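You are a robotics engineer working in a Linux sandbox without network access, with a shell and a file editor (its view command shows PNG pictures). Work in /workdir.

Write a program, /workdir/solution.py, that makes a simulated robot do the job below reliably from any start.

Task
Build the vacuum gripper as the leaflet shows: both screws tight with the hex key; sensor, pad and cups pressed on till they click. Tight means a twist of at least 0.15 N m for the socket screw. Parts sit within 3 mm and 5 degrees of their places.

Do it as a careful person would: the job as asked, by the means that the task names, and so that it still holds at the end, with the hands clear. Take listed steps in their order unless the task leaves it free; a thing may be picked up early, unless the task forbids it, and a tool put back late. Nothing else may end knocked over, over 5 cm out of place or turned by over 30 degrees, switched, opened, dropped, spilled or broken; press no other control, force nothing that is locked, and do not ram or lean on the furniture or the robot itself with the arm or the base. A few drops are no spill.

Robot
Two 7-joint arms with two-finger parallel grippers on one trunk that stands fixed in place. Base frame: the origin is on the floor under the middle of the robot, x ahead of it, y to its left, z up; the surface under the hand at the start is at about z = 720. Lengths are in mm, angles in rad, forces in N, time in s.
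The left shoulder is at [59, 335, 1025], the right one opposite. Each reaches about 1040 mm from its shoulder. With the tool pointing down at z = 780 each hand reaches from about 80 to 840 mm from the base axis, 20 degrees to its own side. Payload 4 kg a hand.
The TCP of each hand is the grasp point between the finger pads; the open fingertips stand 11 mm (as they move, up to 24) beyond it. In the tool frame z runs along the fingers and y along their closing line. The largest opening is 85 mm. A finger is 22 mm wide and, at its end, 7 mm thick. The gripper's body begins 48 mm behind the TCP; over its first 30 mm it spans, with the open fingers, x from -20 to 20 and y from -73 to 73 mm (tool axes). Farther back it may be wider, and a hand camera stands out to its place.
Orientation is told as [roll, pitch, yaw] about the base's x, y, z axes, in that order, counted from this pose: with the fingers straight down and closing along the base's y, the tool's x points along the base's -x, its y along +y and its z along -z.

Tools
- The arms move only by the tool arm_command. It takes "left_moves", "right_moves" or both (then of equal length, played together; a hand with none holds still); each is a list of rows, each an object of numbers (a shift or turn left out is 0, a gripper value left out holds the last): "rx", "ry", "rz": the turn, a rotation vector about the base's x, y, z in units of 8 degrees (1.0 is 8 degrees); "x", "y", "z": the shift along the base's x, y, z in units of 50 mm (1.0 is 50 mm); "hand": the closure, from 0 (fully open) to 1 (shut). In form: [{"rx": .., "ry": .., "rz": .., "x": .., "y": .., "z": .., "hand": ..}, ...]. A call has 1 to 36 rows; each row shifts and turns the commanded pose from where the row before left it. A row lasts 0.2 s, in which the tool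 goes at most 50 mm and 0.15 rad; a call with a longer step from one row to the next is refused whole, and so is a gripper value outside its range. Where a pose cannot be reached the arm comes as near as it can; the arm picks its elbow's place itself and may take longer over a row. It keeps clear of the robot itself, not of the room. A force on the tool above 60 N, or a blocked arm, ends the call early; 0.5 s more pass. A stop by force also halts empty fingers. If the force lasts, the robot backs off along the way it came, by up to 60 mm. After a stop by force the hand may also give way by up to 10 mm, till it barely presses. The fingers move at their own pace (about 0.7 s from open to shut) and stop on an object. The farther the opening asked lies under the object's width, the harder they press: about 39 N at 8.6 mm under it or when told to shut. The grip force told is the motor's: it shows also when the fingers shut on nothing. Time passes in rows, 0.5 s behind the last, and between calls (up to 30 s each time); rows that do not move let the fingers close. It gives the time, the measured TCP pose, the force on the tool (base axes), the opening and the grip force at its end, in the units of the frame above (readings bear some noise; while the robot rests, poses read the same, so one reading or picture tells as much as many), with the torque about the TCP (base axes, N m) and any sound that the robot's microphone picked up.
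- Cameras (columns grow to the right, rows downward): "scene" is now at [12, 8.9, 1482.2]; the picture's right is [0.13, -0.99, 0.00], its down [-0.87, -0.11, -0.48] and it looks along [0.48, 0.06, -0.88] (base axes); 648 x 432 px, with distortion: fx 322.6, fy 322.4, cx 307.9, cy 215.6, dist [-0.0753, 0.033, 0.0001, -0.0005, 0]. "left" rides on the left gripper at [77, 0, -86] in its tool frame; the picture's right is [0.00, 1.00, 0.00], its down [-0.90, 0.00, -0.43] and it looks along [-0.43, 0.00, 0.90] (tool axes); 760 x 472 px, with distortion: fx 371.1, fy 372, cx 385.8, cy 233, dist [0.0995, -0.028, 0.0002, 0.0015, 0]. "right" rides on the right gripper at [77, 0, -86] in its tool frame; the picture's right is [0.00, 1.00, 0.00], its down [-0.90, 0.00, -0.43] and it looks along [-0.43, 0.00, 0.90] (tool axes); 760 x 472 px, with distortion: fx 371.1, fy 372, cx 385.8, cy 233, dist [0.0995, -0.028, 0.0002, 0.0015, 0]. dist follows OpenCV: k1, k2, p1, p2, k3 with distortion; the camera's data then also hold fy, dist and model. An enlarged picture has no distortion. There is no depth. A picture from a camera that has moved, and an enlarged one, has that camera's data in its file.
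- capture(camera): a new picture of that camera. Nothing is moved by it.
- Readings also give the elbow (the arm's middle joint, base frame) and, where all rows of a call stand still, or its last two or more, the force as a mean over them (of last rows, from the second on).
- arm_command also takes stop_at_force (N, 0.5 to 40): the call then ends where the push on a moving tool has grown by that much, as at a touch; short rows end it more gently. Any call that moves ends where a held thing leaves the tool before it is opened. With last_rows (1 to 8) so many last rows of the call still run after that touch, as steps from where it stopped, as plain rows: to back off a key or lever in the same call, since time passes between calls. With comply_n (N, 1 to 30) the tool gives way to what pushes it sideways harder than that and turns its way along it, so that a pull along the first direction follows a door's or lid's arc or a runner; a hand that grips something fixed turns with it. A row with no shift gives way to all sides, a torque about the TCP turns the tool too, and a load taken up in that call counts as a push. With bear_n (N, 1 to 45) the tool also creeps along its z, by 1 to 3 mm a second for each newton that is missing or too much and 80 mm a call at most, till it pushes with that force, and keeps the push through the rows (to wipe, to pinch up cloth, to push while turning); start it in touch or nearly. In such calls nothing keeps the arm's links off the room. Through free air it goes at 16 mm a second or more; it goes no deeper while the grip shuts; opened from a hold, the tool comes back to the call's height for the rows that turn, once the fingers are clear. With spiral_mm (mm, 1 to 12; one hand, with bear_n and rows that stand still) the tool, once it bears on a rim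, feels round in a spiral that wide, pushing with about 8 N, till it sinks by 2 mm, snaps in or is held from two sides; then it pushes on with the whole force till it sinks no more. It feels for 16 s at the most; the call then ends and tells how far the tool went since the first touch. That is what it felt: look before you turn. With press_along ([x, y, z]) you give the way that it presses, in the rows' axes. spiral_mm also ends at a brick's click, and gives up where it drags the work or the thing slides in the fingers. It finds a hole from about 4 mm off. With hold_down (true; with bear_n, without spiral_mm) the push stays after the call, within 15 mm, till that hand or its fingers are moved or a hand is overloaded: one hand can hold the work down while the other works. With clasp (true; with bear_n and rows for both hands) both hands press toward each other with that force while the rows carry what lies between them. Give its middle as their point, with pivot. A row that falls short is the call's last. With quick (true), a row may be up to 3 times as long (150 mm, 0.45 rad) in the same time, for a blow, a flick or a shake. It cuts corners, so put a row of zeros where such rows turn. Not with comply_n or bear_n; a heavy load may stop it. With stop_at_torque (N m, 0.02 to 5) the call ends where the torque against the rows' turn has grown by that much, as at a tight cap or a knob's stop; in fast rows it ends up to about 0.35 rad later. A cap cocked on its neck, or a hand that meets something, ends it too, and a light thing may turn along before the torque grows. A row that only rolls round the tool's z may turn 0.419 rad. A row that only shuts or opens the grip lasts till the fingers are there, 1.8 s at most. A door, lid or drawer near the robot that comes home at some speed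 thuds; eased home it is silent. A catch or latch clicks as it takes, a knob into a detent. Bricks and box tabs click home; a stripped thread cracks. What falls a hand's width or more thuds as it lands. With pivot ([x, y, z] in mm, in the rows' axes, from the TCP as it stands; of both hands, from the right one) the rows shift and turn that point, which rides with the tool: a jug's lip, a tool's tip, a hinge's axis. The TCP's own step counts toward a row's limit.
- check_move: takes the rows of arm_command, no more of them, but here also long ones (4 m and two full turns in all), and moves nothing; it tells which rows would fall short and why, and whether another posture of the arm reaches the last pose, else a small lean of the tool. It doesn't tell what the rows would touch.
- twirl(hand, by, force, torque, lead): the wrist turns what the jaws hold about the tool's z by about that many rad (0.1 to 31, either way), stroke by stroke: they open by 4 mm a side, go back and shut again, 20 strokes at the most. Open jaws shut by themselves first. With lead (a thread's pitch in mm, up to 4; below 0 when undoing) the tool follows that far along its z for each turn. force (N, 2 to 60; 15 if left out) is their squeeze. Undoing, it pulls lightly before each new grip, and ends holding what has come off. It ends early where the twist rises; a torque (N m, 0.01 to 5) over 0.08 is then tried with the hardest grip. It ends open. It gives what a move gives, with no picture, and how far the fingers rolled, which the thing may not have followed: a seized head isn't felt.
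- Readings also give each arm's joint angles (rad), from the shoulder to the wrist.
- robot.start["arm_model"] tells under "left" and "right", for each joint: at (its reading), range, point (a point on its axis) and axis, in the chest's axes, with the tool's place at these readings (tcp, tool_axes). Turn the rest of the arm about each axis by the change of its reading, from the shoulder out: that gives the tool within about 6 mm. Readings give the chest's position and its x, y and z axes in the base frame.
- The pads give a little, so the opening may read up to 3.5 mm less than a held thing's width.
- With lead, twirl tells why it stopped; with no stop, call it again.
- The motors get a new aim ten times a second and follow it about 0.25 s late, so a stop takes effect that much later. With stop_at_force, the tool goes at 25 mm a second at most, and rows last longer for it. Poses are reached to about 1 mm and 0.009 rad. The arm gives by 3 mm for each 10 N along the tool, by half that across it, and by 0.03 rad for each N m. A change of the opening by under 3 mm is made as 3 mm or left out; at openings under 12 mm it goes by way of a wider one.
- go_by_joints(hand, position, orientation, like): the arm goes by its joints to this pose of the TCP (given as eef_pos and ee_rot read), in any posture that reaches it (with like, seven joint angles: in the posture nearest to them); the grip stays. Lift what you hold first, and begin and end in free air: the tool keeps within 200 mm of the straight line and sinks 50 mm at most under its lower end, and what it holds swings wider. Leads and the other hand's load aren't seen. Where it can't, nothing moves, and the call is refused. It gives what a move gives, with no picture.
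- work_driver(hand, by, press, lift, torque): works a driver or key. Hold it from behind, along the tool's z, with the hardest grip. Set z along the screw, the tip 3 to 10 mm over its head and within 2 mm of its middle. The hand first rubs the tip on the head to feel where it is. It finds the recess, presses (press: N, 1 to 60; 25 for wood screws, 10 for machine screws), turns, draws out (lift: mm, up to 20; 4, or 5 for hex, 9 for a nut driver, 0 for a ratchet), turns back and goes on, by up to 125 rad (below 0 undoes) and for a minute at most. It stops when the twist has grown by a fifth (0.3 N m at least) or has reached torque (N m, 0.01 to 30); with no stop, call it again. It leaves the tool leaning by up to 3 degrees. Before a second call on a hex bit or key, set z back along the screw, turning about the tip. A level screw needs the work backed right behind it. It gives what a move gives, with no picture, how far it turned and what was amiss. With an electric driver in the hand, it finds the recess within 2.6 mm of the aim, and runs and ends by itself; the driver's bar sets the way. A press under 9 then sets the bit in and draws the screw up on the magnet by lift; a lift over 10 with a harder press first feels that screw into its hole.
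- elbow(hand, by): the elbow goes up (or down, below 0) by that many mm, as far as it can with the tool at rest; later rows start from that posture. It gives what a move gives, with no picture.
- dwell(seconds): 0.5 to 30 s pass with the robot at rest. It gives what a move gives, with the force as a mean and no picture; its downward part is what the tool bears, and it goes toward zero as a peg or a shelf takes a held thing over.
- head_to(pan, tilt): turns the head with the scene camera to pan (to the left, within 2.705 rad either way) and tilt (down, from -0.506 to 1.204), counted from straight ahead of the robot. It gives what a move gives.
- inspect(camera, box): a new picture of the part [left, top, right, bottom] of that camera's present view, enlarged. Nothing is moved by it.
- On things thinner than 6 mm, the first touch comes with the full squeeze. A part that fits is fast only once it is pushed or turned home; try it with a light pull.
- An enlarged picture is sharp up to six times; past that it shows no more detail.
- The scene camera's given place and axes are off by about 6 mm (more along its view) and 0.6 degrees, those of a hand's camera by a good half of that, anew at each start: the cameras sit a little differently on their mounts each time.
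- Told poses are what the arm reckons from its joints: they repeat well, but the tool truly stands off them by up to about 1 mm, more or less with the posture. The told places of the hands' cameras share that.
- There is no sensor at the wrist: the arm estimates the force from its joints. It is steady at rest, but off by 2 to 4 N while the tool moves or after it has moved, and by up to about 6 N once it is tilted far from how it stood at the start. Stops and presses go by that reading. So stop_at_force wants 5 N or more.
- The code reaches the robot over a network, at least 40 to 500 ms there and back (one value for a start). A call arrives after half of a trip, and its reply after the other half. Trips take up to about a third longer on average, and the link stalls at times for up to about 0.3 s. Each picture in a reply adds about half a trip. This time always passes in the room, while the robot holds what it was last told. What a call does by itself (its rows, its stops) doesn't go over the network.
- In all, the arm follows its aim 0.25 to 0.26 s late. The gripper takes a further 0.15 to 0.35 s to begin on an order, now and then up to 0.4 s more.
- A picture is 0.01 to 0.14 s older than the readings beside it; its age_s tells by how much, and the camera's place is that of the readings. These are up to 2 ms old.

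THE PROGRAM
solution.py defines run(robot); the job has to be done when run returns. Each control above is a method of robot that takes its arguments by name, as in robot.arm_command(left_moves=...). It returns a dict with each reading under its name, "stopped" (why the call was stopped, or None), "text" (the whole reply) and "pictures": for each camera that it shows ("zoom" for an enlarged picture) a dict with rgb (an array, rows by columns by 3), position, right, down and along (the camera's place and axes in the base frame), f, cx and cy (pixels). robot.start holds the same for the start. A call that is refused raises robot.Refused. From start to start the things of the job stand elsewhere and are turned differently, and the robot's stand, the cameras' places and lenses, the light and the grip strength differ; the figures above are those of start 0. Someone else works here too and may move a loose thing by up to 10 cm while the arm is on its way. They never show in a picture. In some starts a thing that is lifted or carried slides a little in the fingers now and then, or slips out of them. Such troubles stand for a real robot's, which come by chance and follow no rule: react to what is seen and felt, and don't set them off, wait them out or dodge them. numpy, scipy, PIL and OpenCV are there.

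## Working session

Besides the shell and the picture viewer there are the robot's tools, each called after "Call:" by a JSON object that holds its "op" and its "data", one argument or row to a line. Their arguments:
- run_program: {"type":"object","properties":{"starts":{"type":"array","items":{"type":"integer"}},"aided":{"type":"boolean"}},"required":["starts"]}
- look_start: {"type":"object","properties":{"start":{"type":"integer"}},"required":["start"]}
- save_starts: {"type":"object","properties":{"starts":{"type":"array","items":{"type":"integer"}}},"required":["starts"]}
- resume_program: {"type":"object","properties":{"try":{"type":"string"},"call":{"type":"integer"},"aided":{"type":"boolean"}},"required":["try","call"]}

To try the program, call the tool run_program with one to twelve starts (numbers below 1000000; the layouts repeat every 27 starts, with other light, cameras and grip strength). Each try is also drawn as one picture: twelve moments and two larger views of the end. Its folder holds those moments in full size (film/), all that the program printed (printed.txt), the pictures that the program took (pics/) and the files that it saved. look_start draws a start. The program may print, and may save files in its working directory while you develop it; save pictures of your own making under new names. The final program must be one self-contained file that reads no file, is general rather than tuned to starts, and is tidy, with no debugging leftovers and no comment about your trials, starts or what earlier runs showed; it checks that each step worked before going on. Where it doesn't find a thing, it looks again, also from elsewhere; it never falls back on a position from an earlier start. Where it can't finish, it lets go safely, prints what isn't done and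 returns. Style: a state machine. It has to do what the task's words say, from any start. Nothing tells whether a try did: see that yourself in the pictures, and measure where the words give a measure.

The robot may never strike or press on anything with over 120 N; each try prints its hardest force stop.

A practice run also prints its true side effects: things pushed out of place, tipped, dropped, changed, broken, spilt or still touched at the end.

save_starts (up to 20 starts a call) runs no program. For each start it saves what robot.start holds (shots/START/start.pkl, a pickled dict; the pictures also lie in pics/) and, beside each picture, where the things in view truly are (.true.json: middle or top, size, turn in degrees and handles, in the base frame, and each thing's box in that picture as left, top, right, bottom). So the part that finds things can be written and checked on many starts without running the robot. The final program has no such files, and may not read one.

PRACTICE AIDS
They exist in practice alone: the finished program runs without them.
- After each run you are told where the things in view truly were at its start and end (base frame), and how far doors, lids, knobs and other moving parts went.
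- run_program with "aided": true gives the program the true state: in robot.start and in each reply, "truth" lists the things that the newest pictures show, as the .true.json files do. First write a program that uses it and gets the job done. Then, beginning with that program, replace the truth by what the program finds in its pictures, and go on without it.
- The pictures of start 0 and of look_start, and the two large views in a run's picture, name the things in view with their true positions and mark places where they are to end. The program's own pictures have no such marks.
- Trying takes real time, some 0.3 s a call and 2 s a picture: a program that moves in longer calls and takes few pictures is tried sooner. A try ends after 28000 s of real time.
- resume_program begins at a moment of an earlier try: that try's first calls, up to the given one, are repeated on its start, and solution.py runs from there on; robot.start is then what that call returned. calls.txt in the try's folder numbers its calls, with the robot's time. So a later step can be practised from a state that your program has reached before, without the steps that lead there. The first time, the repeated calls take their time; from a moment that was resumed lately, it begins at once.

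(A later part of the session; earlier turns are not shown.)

```bash
cd /workdir && cat src/g_kinds.py src/h_bench.py
```

```text
# ---------------------------------------------------------------------------------------------
# The kinds of loose things: how they look and how they may lie
# ---------------------------------------------------------------------------------------------

def ramp(x, none, full):
    return np.clip((x - none) / (full - none), 0, 1)


def blurred(image, sigma):
    return cv2.GaussianBlur(image, (0, 0), sigma)


def orange(view, scale):
    return ramp(view.redness, 0.7, 0.95) * ramp(view.redness + 0.35 * view.blueness, 0.55, 0.7)


def yellow(view, scale):
    return ramp(view.blueness, -0.35, -0.8) * ramp(view.redness, 0.25, 0.4) * ramp(view.redness, 0.72, 0.65)


def brass(view, scale):
    return ramp(view.blueness, -0.3, -0.5) * ramp(view.redness, 0.55, 0.65) * ramp(view.redness, 1.0, 0.9)


def blue(view, scale):
    return ramp(view.blueness, 0.12, 0.3) * ramp(view.redness, 0.35, 0.15)


def green(view, scale):
    return ramp(view.blueness, -0.15, -0.35) * ramp(view.redness, 0.2, 0.0)


def black(view, scale):
    return ramp(view.light, -0.9, -1.4) * ramp(view.redness, 0.85, 0.7) * ramp(view.blueness, 0.3, 0.15)


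def white(view, scale):
    """Grey, and lighter than what lies round it."""
    small = cv2.resize(view.light, None, fx=0.5 / scale, fy=0.5 / scale, interpolation=cv2.INTER_AREA)
    ground = cv2.resize(cv2.morphologyEx(small, cv2.MORPH_OPEN, np.ones((29, 29))), tuple(view.size))
    grey = ramp(abs(view.redness - 0.42), 0.25, 0.12) * ramp(view.blueness, -0.35, -0.2)
    return grey * ramp(view.light - ground, 0.15, 0.35) * ramp(view.light, -0.2, 0.0)


def wiry(view, scale):
    """Full of fine bright and dark lines, as a coil of steel wire is."""
    green_tone = view.tone[..., 1]
    fine = np.minimum(abs(green_tone - blurred(green_tone, 0.8 * scale)), 0.55)
    steely = (ramp(view.blueness, -0.55, -0.35) * ramp(view.blueness, 0.35, 0.2) * ramp(view.redness, 0.9, 0.75)
              * ramp(blurred(view.light, scale), -1.3, -0.9))
    return ramp(blurred(fine * np.float32(steely), 0.8 * scale), 0.08, 0.22)


def attitudes(tilts, step):
    """Orientations of a round thing whose axis is tilted by these angles toward all sides."""
    return [turn(t * heading(a)) for t in tilts
            for a in np.linspace(0, 2 * np.pi, max(1, int(2 * np.pi * np.sin(t) / step)), endpoint=False)]


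def yaws(step, span=np.pi, first=np.eye(3)):
    return [turn(UP * a) @ first for a in np.arange(-span, span, step)]


def propped(tilts, tilt_step, yaw_step):
    """For each tilt, the orientations of a flat thing that leans so much toward any side."""
    return [[lean @ yaw for lean in attitudes([tilt], tilt_step) for yaw in yaws(yaw_step)] for tilt in tilts]


ANY_WAY = attitudes(np.linspace(0, np.pi, 11), 0.3)
UPRIGHT = [np.eye(3)]
KEY_LIES = [yaws(0.15, np.pi / 2), yaws(0.1, first=turn([np.pi / 2, 0, 0])),
            [R for tilt in (1.25, 1.57, 1.9, np.pi) for roll in (-0.5, 0, 0.5)
             for R in yaws(0.2, first=turn([tilt, 0, 0]) @ turn(UP * roll))]]


class Kind:
    """A kind of loose thing.

    lies: sets of orientations to try, the likelier set first; leans: further sets for a thorough look.
    patch: the least and the most area (mm2) of its colour. grain: the size (mm) of specks that do not count.
    proof: the share of its edges that a true sighting shows at least.
    """

    def __init__(self, name, shape, colour, lies, patch, grain, proof, tint_edges=4.0, round_=True, leans=()):
        self.name, self.shape, self.colour, self.grain = name, shape, colour, grain
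        self.lies, self.leans = lies, list(leans)
        self.patch, self.proof, self.tint_edges, self.round = patch, proof, tint_edges, round_
        self.big = bool(shape.radius > 45)
        self.field, self.shrink = max(64, 2.3 * shape.radius + 25), 1 if self.big else 2

    def shots(self, views, place, screens):
        radius = self.shape.radius + 10
        return [Shot(v, place, radius, np.float32(self.colour(v, v.scale(place))), screens, self.tint_edges)
                for v in views]


KINDS = {kind.name: kind for kind in (
    Kind("plate", PLATE, brass, [yaws(0.07)], (120, 900), 9, 0.3, 0.0, False, propped([0.3, 0.6], 0.3, 0.1)),
    Kind("gasket", GASKET, green, [yaws(0.08)], (1800, 9000), 8, 0.45, 4.0, False, propped([0.4, 0.8, 1.2], 0.4, 0.15)),
    Kind("key", KEY, green, KEY_LIES, (350, 3500), 6, 0.3, round_=False),
    Kind("pad", PAD, white, [UPRIGHT, ANY_WAY], (500, 3600), 10, 0.45, 0.0),
    Kind("sensor", SENSOR, yellow, [ANY_WAY], (70, 900), 5, 0.4),
    Kind("screw", SCREW, black, [attitudes([1.1, 1.42, 1.75], 0.22), ANY_WAY], (70, 700), 4, 0.4, 0.0),
    Kind("collar", COLLAR, orange, [UPRIGHT, attitudes([0.25, 0.5, 0.8, 1.2, 1.57], 0.3)], (50, 1200), 2, 0.45),
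    Kind("cup", CUP, blue, [attitudes([0, np.pi], 1), ANY_WAY], (60, 1600), 2, 0.45),
    Kind("spring", SPRING, wiry, [UPRIGHT, attitudes([1.57], 0.25), attitudes([0.3, 0.6], 0.25)],
         (45, 700), 7, 0.46, 0.0))}

SPANS = [2.0, 1.4, 1.0, 0.7, 0.5]


def merit(kind, pose, shots, least_tint=0.0):
    """How well the shots bear out a thing of this kind at this pose, from 0 to 1."""
    _, share, count = fit(kind.shape, pose, shots, [], [0] * 6)
    tints = [t for t in (shot.tinted(kind.shape, pose) for shot in shots) if t is not None]
    shown = count / sum(len(kind.shape.outline(pose.local(shot.view.pose.p))) for shot in shots)
    return share * float(ramp(shown, 0.05, 0.5)) * float(np.clip(1.3 * np.mean(tints or [0]), least_tint, 1))


def raised(shape, lies, place, views, bench):
    """The place, moved toward the cameras if a thing that rests in one of these orientations has its middle higher."""
    least = -(np.array(lies)[:, 2] @ (shape.skin - shape.middle).T).min(1).max()
    way = np.mean([view.pose.p for view in views], 0) - place
    return place + way / way[2] * max(bench.floor_under(place) + least - place[2], 0)


def recognise(kind, views, place, bench, *but, quick=False, thorough=True):
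    """The pose of a thing of this kind near the place, and its merit; but are things to be left out of account."""
    shape, shots, ground = kind.shape, kind.shots(views, place, bench.screens(*but)), bench.obstacles(*but)
    best = (None, 0.0)
    for lies in kind.lies + kind.leans * thorough:
        middle = raised(shape, lies, place, views, bench)
        for _, pose in guesses(shape, shots, middle, lies, *((30, 14) if kind.big else (12, 9)))[:2 if quick else 5]:
            free = fit(shape, pose, shots, [4, 3] * kind.big + SPANS, [3, 3, 3, 0.15, 0.15, 0.15])[0]
            for pose, favour in [(free, 1.0), *((flat, 1.12) for flat in rested(kind, free, shots, bench))]:
                borne = ramp(ground.gap(pose(shape.skin)), 12, 2.3)
                outside = ramp(ground.gap(bench.bare_skin(shape, pose)), -6, -1.5)
                value = favour * merit(kind, pose, shots) * float(borne * outside)
                best = max(best, (pose, value), key=lambda b: b[1])
        if best[1] > kind.proof + 0.3:
            break
    return best


def rested(kind, pose, shots, bench):
    """The pose if the thing stands flat on its floor (or a spring lies on it); none unless it nearly does."""
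    shape, middle = kind.shape, pose(kind.shape.middle)
    lying = shape is SPRING and abs(pose.axis[2]) < 0.7
    level = unit(pose.axis * [1, 1, 0]) if lying else UP * np.sign(pose.axis[2])
    R = turn(swing(pose.axis, level)) @ pose.R
    flat = np.array([*middle[:2], bench.floor_under(middle) + (shape.solids[0].half[0] if lying else shape.middle[2])])
    if shape is KEY or angle(pose.axis, level) > 0.4 or abs(flat[2] - middle[2]) > 5:
        return []
    return [fit(shape, Pose(flat - R @ shape.middle, R), shots, SPANS[1:], [3, 3, 0, 0, 0, 0.1])[0]]


# ---------------------------------------------------------------------------------------------
# The bench: what is known to stand where
# ---------------------------------------------------------------------------------------------

TABLE_EDGE = -395.0
TABLE_TOP = box(0, 0, -50, 0, 900, 900)
WALLS = [box(480, 0, 0, 900, 100, 900), box(0, 740, 0, 900, 900, 100), box(0, -760, 0, 900, 900, 100)]


class Thing:
    """A thing that is to be handled.

    sure is false once it may have moved, seat is set once it is mounted, misses counts the failures with it where
    it lies. Of a screw, drives is how often the key has been set on it, and sunk is how far that has turned it in.
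    """

    def __init__(self, kind, pose, sure=True):
        self.kind, self.pose, self.sure = kind, pose, sure
        self.seat, self.misses, self.drives, self.sunk = None, 0, 0, 0.0

    @property
    def middle(self):
        return self.pose(self.kind.shape.middle)

    @property
    def solids(self):
        return [s.moved(self.pose) for s in self.kind.shape.solids]


class Bench:
    """The stand with the fixtures that go with it, the leaflet (in the stand's frame) and the things found."""

    def __init__(self, stand, leaflet):
        self.stand, self.leaflet, self.things = stand, leaflet, []

    def fixed(self, solids):
        return [s.moved(self.stand) for s in solids]

    def sheet(self, margin):
        sheet = LEAFLET.solids[0]
        return self.fixed([Solid(self.leaflet @ sheet.pose, sheet.half + margin)])

    def screens(self, *but):
        """All that may hide something."""
        return (self.fixed(STAND.solids[1:] + [RACK, SOCKET]) + self.sheet(0)
                + [s for thing in self.things if thing not in but for s in thing.solids])

    def floors(self):
        return self.fixed([TABLE_TOP, *BASES])

    def floor_under(self, point):
        at = self.stand.local(point)
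        return TABLE + max([2 * b.half[2] for b in BASES if (abs(at - b.pose.p) < b.half)[:2].all()] or [0])

    def hurdles(self, *but):
        """All that stands up from the floors."""
        return self.screens(*but) + self.sheet(9) + self.fixed(FITTINGS + WALLS)

    def obstacles(self, *but):
        return Obstacles(self.floors() + self.hurdles(*but))

    def bare_skin(self, shape, pose):
        """Points on a thing's surface, but for those where it may sit on a peg or in a hole."""
        points = pose(shape.skin)
        return points[np.linalg.norm(self.stand.local(points)[:, None, :2] - PEGS_AND_HOLES, axis=2).min(1) > 7.6]

    def in_rack(self, key):
        """Whether the key at this pose stands in its hole as it should; it may lean a little there."""
        off = np.linalg.norm(key(17 * UP) - (self.stand @ KEY_HOME)(17 * UP))
        return off < 4.5 and key.tilt < 0.15 and abs(np.sin(key.yaw)) < 0.3

    def bare_spot(self, thing, side, room):
        """A place on this side of the table, not far from its middle, that has so much room if any has."""
        hurdles = Obstacles(self.hurdles(thing) + self.fixed(BASES))
        places = self.stand([(x, side * y, 6) for x in range(-290, -140, 20) for y in range(20, 330, 20)])
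        handy = (480, 90 * side)
        return max(places, key=lambda place: hurdles.gap(place[None], room) - 0.1 * np.linalg.norm(place[:2] - handy))

    def of_kind(self, kind):
        return [thing for thing in self.things if thing.kind is kind]

    def alike(self, kind):
        """The known solids that look like a thing of this kind."""
        brasswork = [s.moved(plate.pose) for plate in self.of_kind(KINDS["plate"]) for s in BRASSWORK]
        return ([s for thing in self.of_kind(kind) for s in thing.solids] + brasswork * (kind.colour is yellow)
                + self.fixed(BOLTS + [STAND_LABEL]) * (kind.colour is wiry))


def find_stand(view):
    """The stand's rough place in a picture of the whole bench, by the pattern that the grey bases make."""
    cell = 3.0
    x, y = np.meshgrid(np.arange(250, 1050, cell), np.arange(-800, 800, cell), indexing="ij")
    redness = sample(view.redness - view.blueness / 2, view.project(np.stack([x, y, 0 * x + TABLE + 4], -1)))
    grey = np.float32(ramp(redness - np.percentile(redness, 25), 0, 0.4))
    u, v = np.meshgrid(np.arange(-180, 181, cell), np.arange(-510, 511, cell), indexing="ij")
    outside = np.min([np.maximum(abs(u - b.pose.p[0]) - b.half[0], abs(v - b.pose.p[1]) - b.half[1]) for b in BASES], 0)
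    pattern = np.float32(-np.clip(outside / 3, -1, 1) * (abs(outside) < 18))
    pattern[pattern < 0] *= -pattern[pattern > 0].sum() / pattern[pattern < 0].sum()
    match = cv2.matchTemplate(grey, pattern, cv2.TM_CCORR)
    at = np.unravel_index(match.argmax(), match.shape)
    return Pose((x[at] + 180, y[at] + 510, TABLE))


def find_leaflet(view, stand):
    """The leaflet's pose in the stand's frame, and the share of its border that bears it out."""
    shot = Shot(view, stand.p, 0)
    lies = [R for lean in (0.5, 0.56, 0.62) for R in yaws(0.04, 0.13, turn([0, lean, 0]))]
    fits = [fit(LEAFLET, pose, [shot], [9, 6, 4, 3, 2], [10, 10, 0, 0, 0.03, 0.05])
            for _, pose in guesses(LEAFLET, [shot], stand((238, 35, 126)), lies, 100, 0)[:6]]
    pose, share, _ = max(fits, key=lambda f: f[1])
    return stand.inverse() @ pose, share


def table_colour(views):
    """The table is the least red of what these views show."""
    pixels = np.vstack([v.colours.reshape(-1, 3) for v in views])
    redness = np.concatenate([v.redness[::4, ::4].ravel() for v in views])
    return np.median(pixels[redness < np.percentile(redness, 30)], 0)


def calibrate(views, stand):
    """Fits the stand's pose and the camera's error to views from all sides; gives both and how well they fit."""
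    shots = [Shot(view, stand.p, STAND.radius) for view in views]
    seen = [guesses(STAND, [shot], stand(STAND.middle), yaws(0.04, 0.1), 30, 0)[0][1].p for shot in shots]
    error = np.zeros(6)
    pose, share, _ = fit(STAND, Pose(np.median(seen, 0)), shots, [7, 6, 5, 4, 3, 2, 1.5, 1, 0.7, 0.5, 0.5],
                         [10, 10, 0, 0, 0, 0.05], error=error)
    return pose, error, share


def spots(kind, view, bench, thorough):
    """Places in the view where the kind's colour shows; unless thorough, not on any known thing."""
    scale = view.scale(view.on_level(view.size / 2, TABLE))
    others = [s for thing in bench.things if thorough and thing.kind is not kind for s in thing.solids]
    known = view.cover(bench.screens(), 2.0) & ~view.cover(others, 2.0) | view.cover(view.hand + bench.alike(kind), 2.0)
    mask = np.uint8((kind.colour(view, scale) > 0.5) & ~known)
    disc = cv2.getStructuringElement(cv2.MORPH_ELLIPSE, (int(kind.grain * scale) | 1,) * 2)
    mask = cv2.morphologyEx(cv2.morphologyEx(mask, cv2.MORPH_CLOSE, disc), cv2.MORPH_OPEN, disc)
    _, _, stats, centres = cv2.connectedComponentsWithStats(mask)
    ground, places = bench.obstacles(), []
    for area, centre in zip(stats[1:, 4] / scale ** 2, centres[1:]):
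        if kind.patch[0] < area < kind.patch[1]:
            ray = np.array([view.on_level(centre, z) for z in np.arange(TABLE + 110, TABLE - 4, -2)])
            level = ray[ground.hide(ray, view.pose.p).argmax(), 2]
            places.append(view.on_level(centre, level + 3 + min(kind.shape.middle[2], 20 if kind.big else 8)))
    return [place for place in places if bench.stand.local(place)[0] > TABLE_EDGE]


def sightings(kinds, views, bench, thorough):
    """For each kind: where things of it seem to lie in these views, as (merit, place), the likeliest first."""
    found = {kind: [] for kind in kinds}
    for view in views:
        for kind in kinds:
            for place in spots(kind, view, bench, thorough):
                pose, value = recognise(kind, [view], place, bench, quick=True, thorough=thorough)
                found[kind].append((value, pose(kind.shape.middle) if value > kind.proof else place))
    for seen in found.values():
        seen.sort(key=lambda s: -s[0])
        seen[:] = [s for i, s in enumerate(seen) if all(np.linalg.norm((s[1] - t[1])[:2]) > 11 for t in seen[:i])]
    return found
```

```bash
cd /workdir && cat src/l_job.py
```

```text
# ---------------------------------------------------------------------------------------------
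# The job
# ---------------------------------------------------------------------------------------------

TROUBLES_PER_STEP = 15
ROUNDS_PER_STEP = 70
KEY_REACH = KEY.height - 36 + fingertip(16)
KEY_GRIPS = [(Pose(KEY_REACH * UP, R), 0.0, KEY_FROM_BEHIND) for R in KEY_FROM_BEHIND.tools]


class Job:
    """The state machine. Each state is a method that gives the next state, or None at the end."""

    def __init__(self, robot):
        self.robot = robot
        self.left, self.right = self.hands = Hand(robot, "left"), Hand(robot, "right")
        self.left.other, self.right.other = self.right, self.left
        self.bench = None
        self.done, self.tight = {}, set()
        self.seat = self.thing = self.hand = self.take = self.leave = None
        self.headway = self.troubles = self.rounds = self.searches = self.presses = 0
        self.slipped = False

    def run(self):
        state = self.find_bench
        while state:
            try:
                state = state()
            except (Trouble, self.robot.Refused) as trouble:
                print(f"{state.__name__}: {trouble}")
                self.troubles += 1
                self.slipped = isinstance(trouble, Slipped)
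                if self.troubles > TROUBLES_PER_STEP + 3:
                    state = self.report
                elif self.troubles > TROUBLES_PER_STEP:
                    state = self.finish
                else:
                    state = self.recover

    # What the states share

    @property
    def arms(self):
        return [hand.arm for hand in self.hands]

    @property
    def key_is_home(self):
        keys = self.bench.of_kind(KEY_SEAT.kind) if self.bench else []
        return any(key.sure and self.bench.in_rack(key.pose) for key in keys)

    def hand_of(self, arm):
        return self.left if arm is self.left.arm else self.right

    def hand_for(self, place):
        """The hand that is at work if the place is not far over on the other side, else the one on that side."""
        return max(self.hands, key=lambda hand: hand.arm.side * place[1] + (0 if hand.parked else 140))

    def missing(self, kind):
        return sum(seat.kind is kind for seat in SEATS + [KEY_SEAT]) - len(self.bench.of_kind(kind))

    def scan(self, points, slant):
        """Yields pictures till all these points of the table have been seen."""
        screens = Obstacles(self.bench.screens())
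        while len(points):
            hands = [self.hand_for(point) for point in points]
            hand = min(hands, key=lambda hand: hand.parked)
            own = points[[other is hand for other in hands]]
            first = own[(own[:, 1] * hand.arm.side - 0.1 * abs(own[:, 0] - hand.arm.pose.p[0])).argmax()]
            near = own[np.linalg.norm(own - first, axis=1) < 135]
            aim = near[(np.linalg.norm(near[:, None] - points, axis=2) < 135).sum(1).argmax()]
            view = hand.observe(aim, 230, slant, 300)
            points = points[np.linalg.norm(points - aim, axis=1) > 70]
            if view:
                hidden = Obstacles(view.hand).hide(points, view.pose.p) | screens.hide(points, view.pose.p)
                points = points[hidden | ~view.inside(view.project(points), 25)]
                yield view

    def search(self, kinds, around, radius, thorough=False):
        """Looks over the table round a place, and adds the missing things of these kinds that it finds."""
        bench, kinds = self.bench, [kind for kind in kinds if self.missing(kind)]
        if not kinds:
            return
        points = bench.stand([(x, y, 15) for x in range(-375, 286, 30) for y in range(-585, 586, 30)])
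        points = points[np.linalg.norm((points - around)[:, :2], axis=1) < radius]
        points = points[~Obstacles(bench.sheet(10)).hide(points, bench.stand((-400, 0, 2000)))]
        for kind, seen in sightings(kinds, self.scan(points, 0.55 if thorough else 0.25), bench, thorough).items():
            least = kind.proof - (0.3 if thorough else 0.15)
            places = [place for value, place in seen[:self.missing(kind) + 3] if value > least]
            while places and self.missing(kind):
                likely = places[:self.missing(kind)]
                place = places.pop(int(np.argmin([self.hand_for(place).parked for place in likely])))
                pose = self.hand_for(place).locate(kind, place)
                if pose and all(np.linalg.norm(pose(kind.shape.middle) - thing.middle) > 8
                                for thing in bench.of_kind(kind)):
                    bench.things.append(Thing(kind, pose))

    def make_sure(self, thing):
        """Finds a thing again that may have moved, or forgets it if it is not near where it was."""
        pose = self.hand_for(thing.middle).locate(thing.kind, thing.middle, thing)
        if pose:
            thing.pose, thing.sure = pose, True
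        else:
            self.bench.things.remove(thing)
            for thorough in (False, True):
                self.search([thing.kind], thing.middle, 150, thorough)

    def errand(self, things, goals):
        """Plans the next carry of one of the things, or of a thing that is in their way."""
        bench, best = self.bench, (np.inf,)
        for thing in things:
            best = min(best, (*plan(bench, self.arms, thing, goals), thing), key=lambda b: b[0])
            if best[0] < CARRY_COST + 2.5:
                break
        if np.isinf(best[0]):
            best = self.unblock(things[0], goals)
        _, self.take, self.leave, self.thing = best
        return self.pick if self.take and self.thing.misses % 5 < 4 else self.push

    def unblock(self, thing, goals):
        """A carry that frees the thing of a neighbour, else one that passes closer to what is in the way."""
        bench, reach = self.bench, 70 + thing.kind.shape.radius
        near = sorted((other for other in bench.things if other is not thing and not other.seat
                       and np.linalg.norm(other.middle - thing.middle) < reach + other.kind.shape.radius),
                      key=lambda other: np.linalg.norm(other.middle - thing.middle))
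        for count in range(1, len(near) + 1):
            if np.isfinite(plan(bench, self.arms, thing, goals, near[:count])[0]):
                aside = plan(bench, self.arms, near[count - 1], [])
                if np.isfinite(aside[0]):
                    return *aside, near[count - 1]
        for daring in DARINGS[1:]:
            best = plan(bench, self.arms, thing, goals, daring=daring)
            if np.isfinite(best[0]):
                break
        return *best, thing

    def will_be_shut_in(self, thing):
        """Whether the thing will be much harder to take up once the steps before its own are done."""
        if np.linalg.norm(thing.middle - self.bench.stand.p) > 150 or thing.kind is KEY_SEAT.kind:
            return False
        earlier = list(itertools.takewhile(lambda seat: seat.kind is not thing.kind, SEATS))
        later = Bench(self.bench.stand, self.bench.leaflet)
        later.things = [other for other in self.bench.things if all(other.kind is not seat.kind for seat in earlier)]
        now = plan(later, self.arms, thing, [])[0]
        later.things += [Thing(seat.kind, seat.pose(self.right.plate)) for seat in earlier]
        return plan(later, self.arms, thing, [])[0] > now + 2.5

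    def start_afresh(self):
        """Forgets the tries at a step once the job has got further than ever before."""
        if len(self.done) + len(self.tight) > self.headway:
            self.headway = len(self.done) + len(self.tight)
            self.troubles = self.rounds = self.searches = self.presses = 0
            for arm in self.arms:
                arm.sounds, arm.tried = "", []

    # The states

    def find_bench(self):
        for hand in self.hands:
            hand.park()
        self.left.arm.rest()
        height, width = self.robot.start["pictures"]["scene"]["rgb"].shape[:2]
        view = View(self.robot.inspect(camera="scene", box=[0, 0, width, height])["pictures"]["zoom"])
        stand = find_stand(view)
        leaflet, share = find_leaflet(view, stand)
        if share < 0.5:
            raise Trouble("the bench is not recognised")
        self.bench = self.left.bench = self.right.bench = Bench(stand, leaflet)
        self.bench.things.append(Thing(KEY_SEAT.kind, stand @ KEY_HOME, sure=False))
        return self.calibrate

    def calibrate(self):
        for hand in (self.right, self.left):
            if hand.calibrate(self.bench.stand) < 0.55:
                raise Trouble(f"the stand is not recognised by the {hand.arm.name} camera")
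            self.bench.stand = hand.stand
        return self.survey

    def survey(self):
        """Finds the things: the big ones first, since parts of them look like small ones."""
        for big, thorough in itertools.product((True, False), (False, True, True)):
            self.search([kind for kind in KINDS.values() if kind.big == big], self.bench.stand.p, 480, thorough)
        return self.choose

    def choose(self):
        """Decides what is to be done next."""
        bench = self.bench
        self.rounds += 1
        if self.rounds > ROUNDS_PER_STEP:
            return self.finish
        unsure = [thing for thing in bench.things if not thing.sure]
        if unsure:
            self.make_sure(unsure[0])
            return self.choose
        self.seat = next((seat for seat in SEATS if seat not in self.done), None) if self.key_is_home else KEY_SEAT
        if self.seat not in (KEY_SEAT, GASKET_SEAT, PLATE_SEAT, *SCREW_SEATS) and len(self.tight) < len(SCREW_SEATS):
            return self.fetch_key
        if not self.seat:
            return self.finish
        if self.seat is PLATE_SEAT:
            for thing in bench.things:
                if not thing.seat and thing.kind is not PLATE_SEAT.kind and self.will_be_shut_in(thing):
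                    return self.errand([thing], [])
        things = [thing for thing in bench.of_kind(self.seat.kind) if not thing.seat]
        if not things:
            return self.look_again
        place = self.seat.pose(self.right.plate).p
        things.sort(key=lambda thing: np.linalg.norm(thing.middle - place))
        if self.seat is not KEY_SEAT and self.seat.has(things[0].pose, self.right.plate) and self.presses < 3:
            self.thing, self.hand = things[0], self.hand_for(place)
            return self.check
        if np.linalg.norm(things[0].middle - place) < 30:
            things = things[:1]
        return self.errand(things, self.seat.goals(self.right.plate))

    def look_again(self):
        """Looks at the seat, then searches round the stand and over the whole table, from ever other sides."""
        self.searches += 1
        if self.searches > 5:
            print(f"no {self.seat.kind.name} is found")
            return self.finish
        if self.searches == 1:
            self.bench.things.append(Thing(self.seat.kind, self.seat.pose(self.right.plate), sure=False))
        else:
            self.search([self.seat.kind], self.bench.stand.p, np.inf, thorough=self.searches > 2)
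        return self.choose

    def pick(self):
        self.hand = self.hand_of(self.take.arm)
        self.hand.pick(self.thing, self.take)
        return self.carry

    def push(self):
        """Pushes a thing that the fingers cannot get into the open."""
        self.thing.sure = False
        self.thing.misses += 1
        found = plan_push(self.bench, self.arms, self.thing)
        if not found:
            raise Trouble(f"the {self.thing.kind.name} cannot be got at")
        arm, tool, shift = found
        self.hand_of(arm).push(self.thing, tool, shift)
        return self.choose

    def carry(self):
        at_seat = np.linalg.norm((self.leave.pose.p - self.seat.pose(self.right.plate).p)[:2]) < 20
        if not at_seat or self.thing.kind is not self.seat.kind:
            return self.lay_down
        return self.return_key if self.seat is KEY_SEAT else self.insert

    def lay_down(self):
        self.hand.lay_down([self.leave.pose])
        return self.choose

    def insert(self):
        self.presses = 0
        for arm in self.arms:
            arm.sounds = ""
        self.hand.insert(self.seat)
        self.thing.pose = self.seat.pose(self.hand.plate)
        return self.check

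    def check(self):
        """Looks whether the thing has come to its seat."""
        hand, thing, seat = self.hand, self.thing, self.seat
        thing.sure, views = False, []
        for look in range(3):
            if look:
                view = hand.observe(thing.middle, thing.kind.field, earlier=views, but=[thing],
                                    shrink=thing.kind.shrink)
                views = [view] if view else []
            pose, value = hand.refit(thing, thing.pose, [0.8, 0.8, 2, 0.02, 0.02, 0.02], views=views)
            if value > SEATED and seat.has(pose, hand.plate):
                return self.fasten
        thing.misses += 1
        if thing.misses > 2:
            self.bench.things.remove(thing)
        raise Trouble(f"the {seat.name} does not sit right")

    def fasten(self):
        """Presses the seated thing home if it has to click and has not yet."""
        if self.seat.click and not any("snap" in arm.sounds for arm in self.arms):
            self.presses += 1
            self.thing.sure = False
            poses = [(*hand.pressing_pose(self.thing, self.seat), hand) for hand in self.hands]
            _, tool, hand = min(poses, key=lambda p: p[0] + 1.5 * p[2].parked)
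            if not tool or not hand.press(tool):
                raise Trouble(f"the {self.seat.name} did not click")
        self.thing.sure, self.thing.seat, self.done[self.seat] = True, self.seat, self.thing
        self.thing.pose = self.seat.pose(self.hand.plate)
        self.start_afresh()
        return self.choose

    def fetch_key(self):
        self.hand, self.thing = self.right, self.bench.of_kind(KEY_SEAT.kind)[0]
        self.take = best_visit(self.bench, self.hand.arm, self.thing, KEY_GRIPS, [(self.thing.pose, 0.0)])
        if not self.take:
            self.thing.sure = False
            raise Trouble("the key cannot be reached")
        self.hand.pick(self.thing, self.take)
        return self.tighten

    def tighten(self):
        """Tightens the next screw. One that does not turn at all is looked at again."""
        hand, seat = self.hand, next(seat for seat in SCREW_SEATS if seat not in self.tight)
        screw = self.done[seat]
        for _ in range(3):
            hand.measure_key()
            if np.linalg.norm((hand.grip.p - KEY_REACH * UP) * [1, 1, 0.3]) > 3:
                raise Trouble("the key has slid in the fingers")
            if hand.drive(screw):
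                self.tight.add(seat)
                screw.pose += -SCREW_TRAVEL * UP
                self.start_afresh()
                return self.tighten if len(self.tight) < len(SCREW_SEATS) else self.return_key
        if screw.sunk < 0.5:
            del self.done[seat]
            screw.sure, screw.seat = False, None
        raise Trouble(f"the {seat.name} does not get tight")

    def return_key(self):
        if self.hand.hold is KEY_FROM_BEHIND:
            self.hand.measure_key()
        self.hand.insert(KEY_SEAT)
        return self.choose

    def recover(self):
        """Frees the hands after a trouble."""
        if not self.bench:
            return self.find_bench
        if not (self.left.stand and self.right.stand):
            return self.calibrate
        hand = self.hand
        if not hand or not hand.held:
            return self.choose
        thing = hand.held
        if not hand.still_holds():
            hand.let_go()
            seat = next(seat for seat in (self.seat, KEY_SEAT, *SEATS) if seat.kind is thing.kind).pose(hand.plate)
            at_seat = np.linalg.norm((thing.pose.p - seat.p)[:2]) < 20
            thing.pose = seat if at_seat else thing.pose + UP * (TABLE + 12 - thing.middle[2])
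        elif hand.hold is KEY_FROM_BEHIND:
            return self.return_key
        elif self.troubles % 4 and self.slipped:
            return self.carry
        else:
            hand.put_aside()
        return self.choose

    def finish(self):
        for hand in self.hands:
            if hand.held:
                hand.put_aside()
        for hand in self.hands:
            hand.park()
        return self.report

    def report(self):
        open_ = [seat.name for seat in SEATS if seat not in self.done]
        open_ += [f"tightening the {seat.name}" for seat in SCREW_SEATS if seat not in self.tight]
        open_ += [] if self.key_is_home else ["making sure that the key is in its rack"]
        print("Not done: " + ", ".join(open_) if open_ else "The gripper is built.")


def run(robot):
    Job(robot).run()
```

View /workdir/v/b.png

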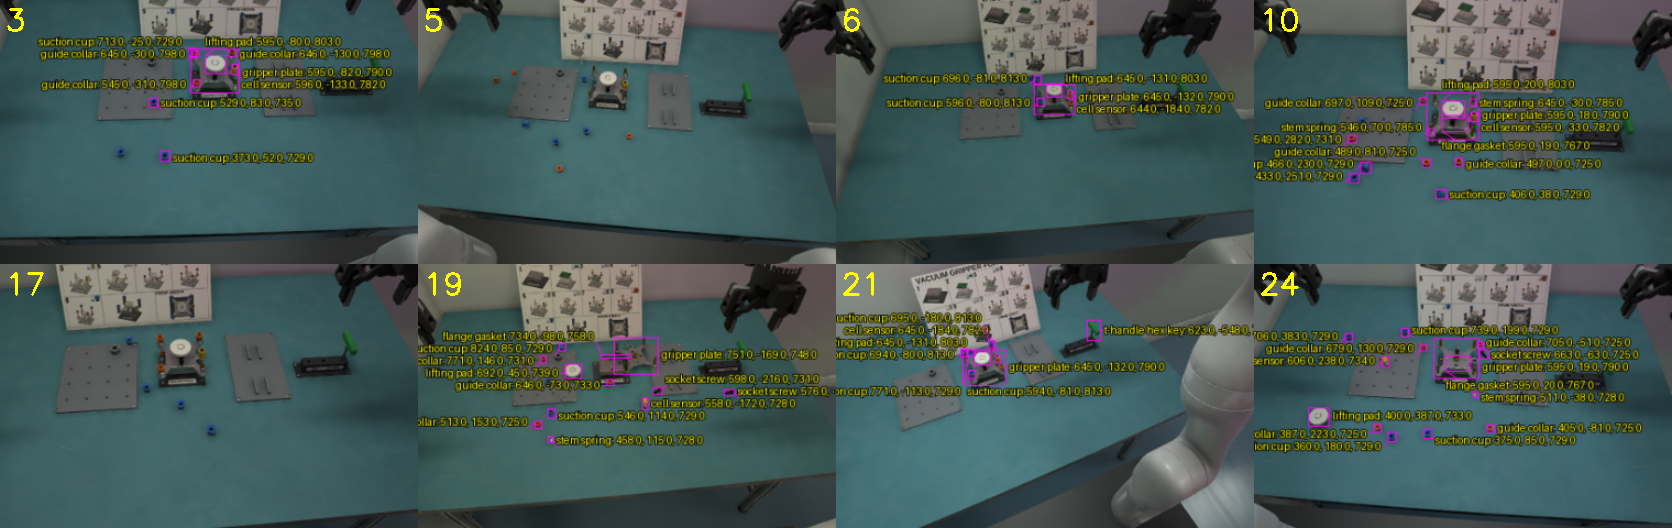

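```bash
cd /workdir && cat src/k_hand.py
```

```text
# ---------------------------------------------------------------------------------------------
# A hand's skills
# ---------------------------------------------------------------------------------------------

CLUTTER = box(0, 0, 0, 28, 900, 900)
CALIBRATION_VIEWS = ((0, 0.45, 230, 0.4), (1.6, 0.35, 200, 0), (2.4, 0.3, 260, 0),
                     (0, 0.3, 230, -0.4), (-1.6, 0.35, 200, 0), (-2.4, 0.3, 260, 0))
GLARE = 0.75
SEATED = 0.55
PRESS_LIMIT = 52.0
TIGHT_TORQUE = 0.4
HEIGHTS = [[(0, 0, height)] * 2 for height in (90, 120, 160, 200, 250)]
DETOURS = np.random.default_rng(0).uniform((-120, -150, 70), (40, 150, 250), (40, 2, 3))
PROBES = sorted(((1.6 * i + 0.8 * (j % 2), 1.4 * j) for i in range(-5, 6) for j in range(-2, 3)),
                key=lambda p: np.hypot(p[0], 1.5 * p[1]))


class Hand:
    """An arm with its camera.

    held is the thing in the fingers, grip its pose in the tool frame, visit the last one made with it.
    stand and plate are the poses of the stand and the mounted plate as this hand measures them.
    """

    def __init__(self, robot, name):
        self.arm = Arm(robot, name)
        self.camera = Camera(self.arm)
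        self.bench = self.other = self.stand = self.plate = None
        self.held = self.grip = self.visit = None
        self.parked = False

    @property
    def hold(self):
        return self.visit.hold

    # Moving about

    def park(self):
        if not self.parked:
            self.move(self.arm.parking, STROKE)
            self.parked = True

    def travel(self, goal, width=None):
        """Goes to the goal round all that is known to be in the way, once the other hand is parked."""
        self.other.park()
        self.parked = False
        self.move(goal, width)

    def move(self, goal, width):
        arm, route = self.arm, [goal]
        if self.bench:
            obstacles, least = self.surroundings(), np.inf
            ends = [(pose.p, self.gap(obstacles, pose, width or arm.opening)) for pose in (arm.pose, goal)]
            for candidate in self.routes(goal):
                risk = self.risk(candidate, obstacles, ends, width or arm.opening, least)
                least, route = min((least, route), (risk, candidate), key=lambda r: r[0])
                if least <= 0:
                    break
            if least > 18:
                raise Trouble("there is no free way")
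        arm.go([(pose, 35 if self.held else 45) for pose in route], width)
        arm.raise_elbow()

    def routes(self, goal):
        """Routes to the goal: the straight one, then ever higher ones, then detours."""
        arm = self.arm
        yield [goal]
        for shifts in [*HEIGHTS, *DETOURS]:
            corners = [arm.within_reach(end + (x, y, max(TABLE + height - end.p[2], 0)))
                       for end, (x, y, height) in zip((arm.pose, goal), shifts)]
            if not shifts[0][0] or all(np.isfinite(arm.strain(pose.p, pose.R)) for pose in corners):
                yield [*corners, goal]

    def surroundings(self):
        bench = self.bench
        return Obstacles(bench.hurdles(self.held) + bench.fixed([CLUTTER]) + [self.arm.parked_other()])

    def gap(self, obstacles, tool, width, most=25.0):
        gap = clearance(obstacles, tool, width, most)
        return min(gap, obstacles.gap((tool @ self.grip)(self.held.kind.shape.skin), most)) if self.held else gap

    def risk(self, route, obstacles, ends, width, enough):
        """How much nearer than wanted the route comes to an obstacle; near its ends it may come as near as they are."""
        risk = -1.0
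        for a, b in zip([self.arm.pose] + route, route):
            for pose in self.arm.between(a, b, 20):
                wanted = min(24, *(gap - 2 + 0.2 * np.linalg.norm(pose.p - end) for end, gap in ends))
                risk = max(risk, wanted - self.gap(obstacles, pose, width))
                if risk >= enough:
                    return risk
        return risk

    def back_off(self, distance=STANDOFF):
        pose = self.arm.pose
        self.arm.go([(pose + -distance * pose.axis, 15)])

    # Looking

    def calibrate(self, stand):
        """Finds the camera's error, the table's colour and the stand's pose; tells how well they fit."""
        arm, camera, aim = self.arm, self.camera, stand(UP * 40)
        views = []
        for twist, lean, distance, aside in CALIBRATION_VIEWS:
            R = arm.leaning(aim, lean, twist)
            pose = arm.within_reach(Pose(aim - R @ camera.mount(distance * unit([aside, -0.12, 1])), R), 725)
            self.travel(pose + UP * max(0, TABLE + 140 - pose.p[2]), STROKE)
            views.append(camera.shoot(aim, 150))
        camera.table = table_colour(views)
        self.stand, camera.error, share = calibrate(views, stand)
        self.plate = self.stand + UP * PLATE_LEVEL
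        return share

    def observe(self, point, field, slant=0.5, distance=230, earlier=(), but=(), shrink=1):
        """Takes a picture of the point from another side than the earlier views; None if there is no room for it."""
        sights = [s for s in sight_lines(slant) if all(angle(s, point - v.pose.p) > 1.2 * slant for v in earlier)]
        screens, obstacles = Obstacles(self.bench.screens(*but)), self.surroundings()
        rim = point + 8 * RING[::6]
        options = [(cost + 8 * screens.hide(rim, point - farther * distance * sight).mean() + 3.5 * farther, pose)
                   for farther in (1, 1.2, 1.45)
                   for sight, (cost, pose) in zip(sights, self.camera.vantages(point, sights, farther * distance))]
        free = (pose for cost, pose in sorted(options, key=lambda option: option[0])
                if cost < 50 and self.gap(obstacles, pose, STROKE) > 24)
        for pose in itertools.islice(free, 3):
            with contextlib.suppress(Trouble):
                self.travel(pose)
                return self.camera.shoot(point, field, shrink)
        return None

    def locate(self, kind, place, *but):
        """The pose of a thing of this kind near the place, from two or three sides; None if there is none."""
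        views, pose, value = [], None, 0.0
        for look in range(3):
            view = self.observe(place, kind.field, earlier=views, but=but, shrink=kind.shrink)
            views += [view] if view else []
            if look and views:
                pose, value = recognise(kind, views, place, self.bench, *but)
                if not view or abs(value - kind.proof) > 0.15:
                    break
        return pose if value > kind.proof else None

    def refit(self, thing, pose, slack, frame=np.eye(3), views=None):
        """The thing's pose near the given one, from where the camera is or from these views, and its merit."""
        kind, place = thing.kind, pose(thing.kind.shape.middle)
        views = views or [self.camera.shoot(place, kind.field - 15, kind.shrink)]
        shots = kind.shots(views, place, self.bench.screens(thing))
        pose = fit(kind.shape, pose, shots, [3.0] + SPANS, slack, frame)[0]
        return pose, merit(kind, pose, shots, GLARE if kind.colour in (black, white) else 0.0)

    def measure_grip(self):
        """Looks how the held thing lies in the fingers; tells how far it has slid. A cup is pressed oval there."""
        arm, thing, kind, shape = self.arm, self.held, self.held.kind, self.held.kind.shape
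        self.check_hold()
        tool = arm.pose
        closing = tool.R[:, 1]
        squashed = np.eye(3) - np.outer(closing, closing) * max(1 - arm.opening / 21.7, 0) * (shape is CUP)
        thing.pose = tool @ self.grip
        middle = thing.middle
        before = Pose(middle - squashed @ thing.pose.R @ shape.middle, squashed @ thing.pose.R)
        view = self.camera.shoot(middle, kind.field - 15, kind.shrink)
        sight = unit(middle - view.pose.p)
        frame = np.array([np.cross(closing, sight), closing, sight]).T
        spin, shot = 0.03 if shape is PLATE else 0.005, kind.shots([view], middle, [])[0]

        def doubt(pose):
            """What speaks against a pose: colour that it does not explain, and a turn, which is rarer than a slide."""
            spill = shot.spill(shape, pose) if kind.round and kind.tint_edges else 0.0
            return 4 * spill + angle(pose.axis, before.axis)

        pose, value = self.refit(thing, before, [1.5, 0.3, 0.2, 0.01, 0.03, spin], frame, [view])
        if value - doubt(pose) < kind.proof + 0.1 or np.linalg.norm(pose(shape.middle) - middle) > 1.5:
            lies = [turn(a * closing) @ before.R for a in np.arange(-0.8, 0.81, 0.1)]
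            found = guesses(shape, [shot], middle, [before.R], 8, 8) + guesses(shape, [shot], middle, lies, 8, 8)[:4]
            for guess in [pose] + [onto_fingers(guess, before, tool, view, shape) for _, guess in found]:
                other, better = self.refit(thing, guess, [1.5, 0.3, 1.5, 0.01, 0.06, spin], frame, [view])
                pose, value = max((pose, value), (other, better - 0.06), key=lambda f: f[1] - doubt(f[0]))
        if value < kind.proof - 0.15:
            return 0.0
        thing.pose = Pose(pose.p, Rotation.from_matrix(np.linalg.solve(squashed, pose.R)).as_matrix())
        self.grip = tool.inverse() @ thing.pose
        return np.linalg.norm(pose(shape.skin) - before(shape.skin), axis=1).max()

    def measure_key(self):
        """Finds the tip of the key that is held from behind, by a touch on the bare table and by a look."""
        arm = self.arm
        spot = np.array([*self.bench.bare_spot(self.held, arm.side, 30)[:2], TABLE])
        R = arm.leaning(spot)
        tool = Pose(spot - R @ self.grip.p, R)
        self.travel(tool + 40 * UP)
        self.check_hold()
        short = arm.feel(tool + -8 * UP, step=4)
        if short > 14:
            short = arm.feel(tool + -8 * UP, step=4)
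        arm.rest()
        key = arm.pose @ self.grip
        if short > 2:
            self.grip = arm.pose.inverse() @ (key + UP * (TABLE - key.p[2]))
        arm.go([(arm.pose + 45 * UP, 15)])
        self.check_hold()
        key = arm.pose @ self.grip
        shot = Shot(self.camera.shoot(key.p, 50, 2), key.p, KEY_TIP.radius, screens=[HANDLE.moved(key)])
        guess = guesses(KEY_TIP, [shot], key(KEY_TIP.middle), [key.R], 10, 0)[0][1]
        tip, share, _ = fit(KEY_TIP, guess, [shot], SPANS, [3, 3, 0, 0, 0, 0])
        if share > 0.65 and abs(arm.pose.local(tip.p)[1]) < 2.5:
            self.grip = arm.pose.inverse() @ tip

    def measure_work(self):
        """Measures the mounted plate, or the stand while there is none, from where the camera is."""
        plate = next((thing for thing in self.bench.of_kind(KINDS["plate"]) if thing.seat), None)
        view = self.camera.shoot(self.plate(UP * 15), 170)
        self.held.pose = self.arm.pose @ self.grip
        if plate:
            # One picture tells little about the distance, so that is left as the stand has it.
            sight = turn(swing(UP, view.pose.p - self.plate.p))
            pose, _ = self.refit(plate, self.stand + UP * PLATE_LEVEL, [1.5, 1.5, 0.3, 0, 0, 0], sight, [view])
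            pose, value = self.refit(plate, pose, [0.3, 0.3, 0.1, 0.003, 0.003, 0.02], views=[view])
            if value > 0.25:
                self.plate = plate.pose = pose
        else:
            screens = [s for thing in self.bench.things for s in thing.solids]
            shot = Shot(view, self.stand.p, STAND.radius, screens=screens)
            pose, share, count = fit(STAND, self.stand, [shot], SPANS[1:], [0.7, 0.7, 0.5, 0, 0, 0.005])
            self.plate = (pose if share * count > 25 else self.stand) + UP * PLATE_LEVEL

    def measure_screw(self, screw):
        """Looks at a screw in its hole and at the held key's tip over it, in one picture; gives the screw's top."""
        key = self.held.pose = self.arm.pose @ self.grip
        seated = screw.seat.pose(self.stand + UP * PLATE_LEVEL) + -min(screw.sunk, SCREW_TRAVEL) * UP
        view = self.camera.shoot((seated(UP * SCREW.height) + key.p) / 2, 75, 2)
        shot = Shot(view, key.p, KEY_TIP.radius, screens=[HANDLE.moved(key)])
        tip, share, _ = fit(KEY_TIP, key, [shot], SPANS, [2, 2, 0, 0, 0, 0])
        if share > 0.8:
            self.grip = self.arm.pose.inverse() @ tip
        pose, value = self.refit(screw, seated, [2, 2, 0, 0, 0, 0], views=[view])
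        return (pose if value > SEATED else seated)(UP * SCREW.height)

    # Taking up and putting down

    def still_holds(self):
        """Whether the held thing keeps the fingers from closing as far as they are told."""
        self.arm.rest()
        return self.arm.opening > self.hold.width - self.hold.squeeze + 1.5

    def check_hold(self):
        if not self.still_holds():
            raise Slipped(f"the {self.held.kind.name} is no longer in the fingers")

    def pick(self, thing, visit):
        """Grips the thing as planned, after a last look at it, and lifts it clear."""
        arm, hold = self.arm, visit.hold
        arm.tried.append(visit.tool)
        thing.misses += 1
        self.travel(visit.tool + -STANDOFF * visit.tool.axis, min(visit.opening, STROKE))
        tilts = 0.02 * (min(thing.pose.tilt, np.pi - thing.pose.tilt) > 0.01)
        pose, value = self.refit(thing, visit.pose, [2, 2, 0.5, tilts, tilts, 0.06])
        thing.sure = False
        if value < thing.kind.proof - 0.1 or np.linalg.norm(pose.p - visit.pose.p) > 4:
            screens, eye = Obstacles(self.bench.screens(thing)), arm.pose(self.camera.mount.p)
            if screens.hide(visit.pose(thing.kind.shape.core), eye).mean() < 0.4:
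                raise Trouble(f"the {thing.kind.name} is not seen where it was")
            pose = visit.pose
        tool = pose @ visit.pose.inverse() @ visit.tool
        over_floor = clearance(Obstacles(self.bench.floors()), tool, hold.width, 3)
        if thing.kind.shape is GASKET and over_floor < 3:
            # The fingertips ride over so thin an edge unless they reach almost down to the floor.
            tool += UP * (0.3 - over_floor)
        if not arm.approach(tool):
            self.back_off()
            raise Trouble(f"something is in the way of the fingers at the {thing.kind.name}")
        arm.settle(tool, 0.7)
        missed = tool.local(arm.pose.p) * [1, 0, 1]
        arm.set_width(hold.width - hold.squeeze)
        arm.rest()
        if not -hold.give < arm.opening - hold.width < 3 or arm.read("grip_force") < 2:
            arm.set_width(visit.opening)
            self.back_off()
            raise Trouble(f"the fingers did not get the {thing.kind.name}")
        self.held, self.grip, self.visit = thing, tool.inverse() @ pose + -missed, visit
        thing.seat, thing.misses = None, 0
        arm.go([(tool + shift, 12) for shift in visit.way])

    def push(self, thing, tool, shift):
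        """Pushes the thing along with the shut fingertips, from this tool pose on."""
        arm, clear = self.arm, tool + -STANDOFF * tool.axis
        arm.tried.append(tool)
        self.travel(clear, 0.0)
        thing.sure, thing.misses = False, 0
        if arm.approach(tool):
            arm.approach(tool + shift)
            thing.pose += arm.pose.p - tool.p
            arm.feel(tool)
        arm.go([(clear, 15)])

    def hover(self, goals, height):
        """Brings the held thing over the best of the goals, as it really lies in the fingers; gives the visit."""
        for _ in range(3):
            grips = [(self.grip.inverse(), 0.0, self.hold)]
            visits = (best_visit(self.bench, self.arm, self.held, grips, goals, daring) for daring in DARINGS)
            visit = next((visit for visit in visits if visit), None)
            if not visit:
                break
            self.visit = visit
            self.arm.tried.append(visit.tool)
            self.travel(visit.tool + UP * height)
            if self.held.kind.shape is KEY or self.measure_grip() < 3:
                return visit
        raise Trouble(f"the {self.held.kind.name} cannot be put there as it lies in the fingers")

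    def let_go(self):
        thing, arm = self.held, self.arm
        thing.pose, thing.sure = arm.pose @ self.grip, False
        arm.set_width(self.visit.opening)
        self.held = None
        self.back_off()

    def lay_down(self, poses):
        """Lays the held thing on the table, in the best of these poses."""
        visit = self.hover([(pose, 0.0) for pose in poses], 35)
        tool = visit.pose @ self.grip.inverse() + 0.8 * UP
        if self.arm.feel(tool) > 8:
            self.arm.feel(tool)
        self.let_go()

    def put_aside(self):
        """Lays the held thing on a free spot or, failing that, lowers it there as it is till something touches."""
        arm = self.arm
        for _ in range(3):
            try:
                return self.lay_down(resting_poses(self.bench, self.held))
            except Trouble:
                if not self.held or not self.still_holds():
                    raise
        room = self.held.kind.shape.radius + 70
        spot = self.bench.bare_spot(self.held, arm.side, room)
        with contextlib.suppress(Trouble):
            self.travel(Pose(spot + UP * room, arm.leaning(spot)))
        arm.approach(arm.pose + UP * (TABLE - arm.pose.p[2]))
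        return self.let_go()

    def insert(self, seat):
        """Puts the held thing on its pins or in its hole and lets go. If it meets a rim, it is tried just aside."""
        arm, middle, on_work = self.arm, seat.kind.shape.middle, seat is not KEY_SEAT
        frame = self.plate if on_work else self.stand + UP * PLATE_LEVEL
        visit = self.hover(seat.goals(frame), seat.entry - seat.drops[0] + 22)
        depth = seat.entry - (visit.pose(middle) - seat.pose(frame)(middle))[2]
        closing, goal = unit(visit.tool.R[:, 1] * [1, 1, 0]), visit.pose
        for attempt, (across, along) in enumerate(PROBES[:7 if on_work else 29]):
            if on_work:
                if attempt and self.measure_grip() > 3:
                    raise Slipped(f"the {seat.kind.name} has slid in the fingers")
                self.measure_work()
                goal = self.plate @ frame.inverse() @ visit.pose
            if self.lower(goal @ self.grip.inverse() + (across * np.cross(closing, UP) + along * closing), depth):
                self.let_go()
                return
            arm.go([(arm.pose + UP * (24 if on_work else 9), 10)])
        raise Trouble(f"the {seat.kind.name} does not go into its place")

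    def lower(self, tool, depth):
        """Lowers the held thing straight to this tool pose, guided for the last depth mm; tells if it went in."""
        arm, above = self.arm, tool + UP * (depth + 4)
        if not arm.approach(above):
            return False
        arm.settle(above, 0.35)
        return arm.feel(tool, step=3 if depth < 15 else 5) < depth - min(0.35 * depth, 10)

    # Pressing and screwing

    def pressing_pose(self, thing, seat):
        """The cost and the tool pose for laying the shut fingertips on top of the thing."""
        top = seat.pose(self.plate)(UP * (thing.kind.shape.height + 1))
        tips = np.array([(11 * a, 7 * b, fingertip(0)) for a, b in CORNERS])
        hurdles, options = Obstacles(self.bench.hurdles(thing)), [(np.inf, None)]
        for lean, twist in itertools.product(np.arange(0, 0.45, 0.05), np.arange(-4, 5) * np.pi / 8):
            R = self.arm.leaning(top, lean, twist)
            lowest = np.average(tips, 0, np.exp(-(tips @ R[2]) / 0.4))
            pose = Pose(top - R @ lowest, R)
            if clearance(hurdles, pose, 0, 4) > 3:
                options.append((self.arm.strain(pose.p + 15 * UP, R) + (lean / 0.12) ** 2, pose))
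        return min(options, key=lambda option: option[0])

    def press(self, tool):
        """Presses down with the shut fingertips, in small steps, till there is a click; tells if there was one."""
        arm = self.arm
        self.travel(tool + UP * 25, 0.0)
        arm.rest()
        if arm.approach(tool + UP * 5):
            arm.settle(tool + UP * 5)
        arm.rest()
        idle, pushed = arm.force, np.zeros(3)
        if arm.feel(tool + -7 * UP, step=2.5) > 0.8:
            for _ in range(12):
                arm.rest()
                load = arm.force - idle
                if "snap" in arm.sounds or load[2] > PRESS_LIMIT - 4:
                    break
                # Under load the arm gives way sideways too, which would jam the part: the steps make up for it.
                step = np.array([*(0.22 * load[:2]), -min(2.2, 0.3 * (PRESS_LIMIT - load[2]))])
                pushed += step
                if arm.play([dict(zip("xyz", map(float, step / 50)))]):
                    pushed[:] = 0
                    break
        arm.play([dict(zip("xyz", map(float, shift / 50))) for shift in (-pushed, 12 * UP, 25 * UP)])
        return "snap" in arm.sounds

    def over_screw(self, tip, twist=0.0):
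        """The most upright tool pose within reach that has the held key's tip at this point."""
        arm = self.arm
        for lean in np.arange(0, 0.2, 0.004):
            R = arm.leaning(tip, lean, twist)
            tool = Pose(tip - R @ self.grip.p, R)
            if np.linalg.norm(tool.p - WRIST_TO_TCP * tool.axis - arm.shoulder) < 730:
                break
        return tool

    def drive(self, screw):
        """Turns the screw in with the held key, and keeps track of how far it has sunk; tells if it got tight.

        From the third try on, the key is set on a little aside.
        """
        arm = self.arm
        self.travel(arm.within_reach(self.over_screw(screw.pose(UP * SCREW.height) + 40 * UP), 729))
        self.check_hold()
        loose = self.measure_screw(screw) + UP * min(screw.sunk, SCREW_TRAVEL)
        aside = 0.55 * np.array(PROBES[max(screw.drives - 1, 0) % 7])
        tip = loose + (*aside, 6 - min(screw.sunk, SCREW_TRAVEL - 2))
        screw.drives += 1
        if not arm.approach(self.over_screw(tip)):
            self.back_off()
            raise Trouble("the key met something over the screw")
        for _ in range(8):
            twist = wrap(lean_and_yaw(arm.pose.R)[1] - arm.azimuth(loose) - np.pi)
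            arm.settle(self.over_screw(tip, twist))
            stopped = arm.call("work_driver", hand=arm.name, by=90, press=10, lift=5, torque=TIGHT_TORQUE)
            screw.sunk += arm.reply["turned"] * SCREW_PITCH / (2 * np.pi)
            if stopped:
                break
            tip = arm.pose(self.grip.p) + 4.5 * UP
        down = screw.sunk > SCREW_TRAVEL - 1 or arm.pose(self.grip.p)[2] < loose[2] - SCREW_TRAVEL - 2
        self.back_off(35)
        return "twist has" in (stopped or "") and down


def onto_fingers(guess, before, tool, view, shape):
    """A guess at a held thing's pose, slid along the line of sight to where it is nearest to its last pose."""
    middle = guess(shape.middle)
    ray = unit(middle - view.pose.p)
    shift = (before(shape.middle) - middle) @ ray * ray
    shift -= (middle + shift - before(shape.middle)) @ tool.R[:, 1] * tool.R[:, 1]
    return guess + shift
```

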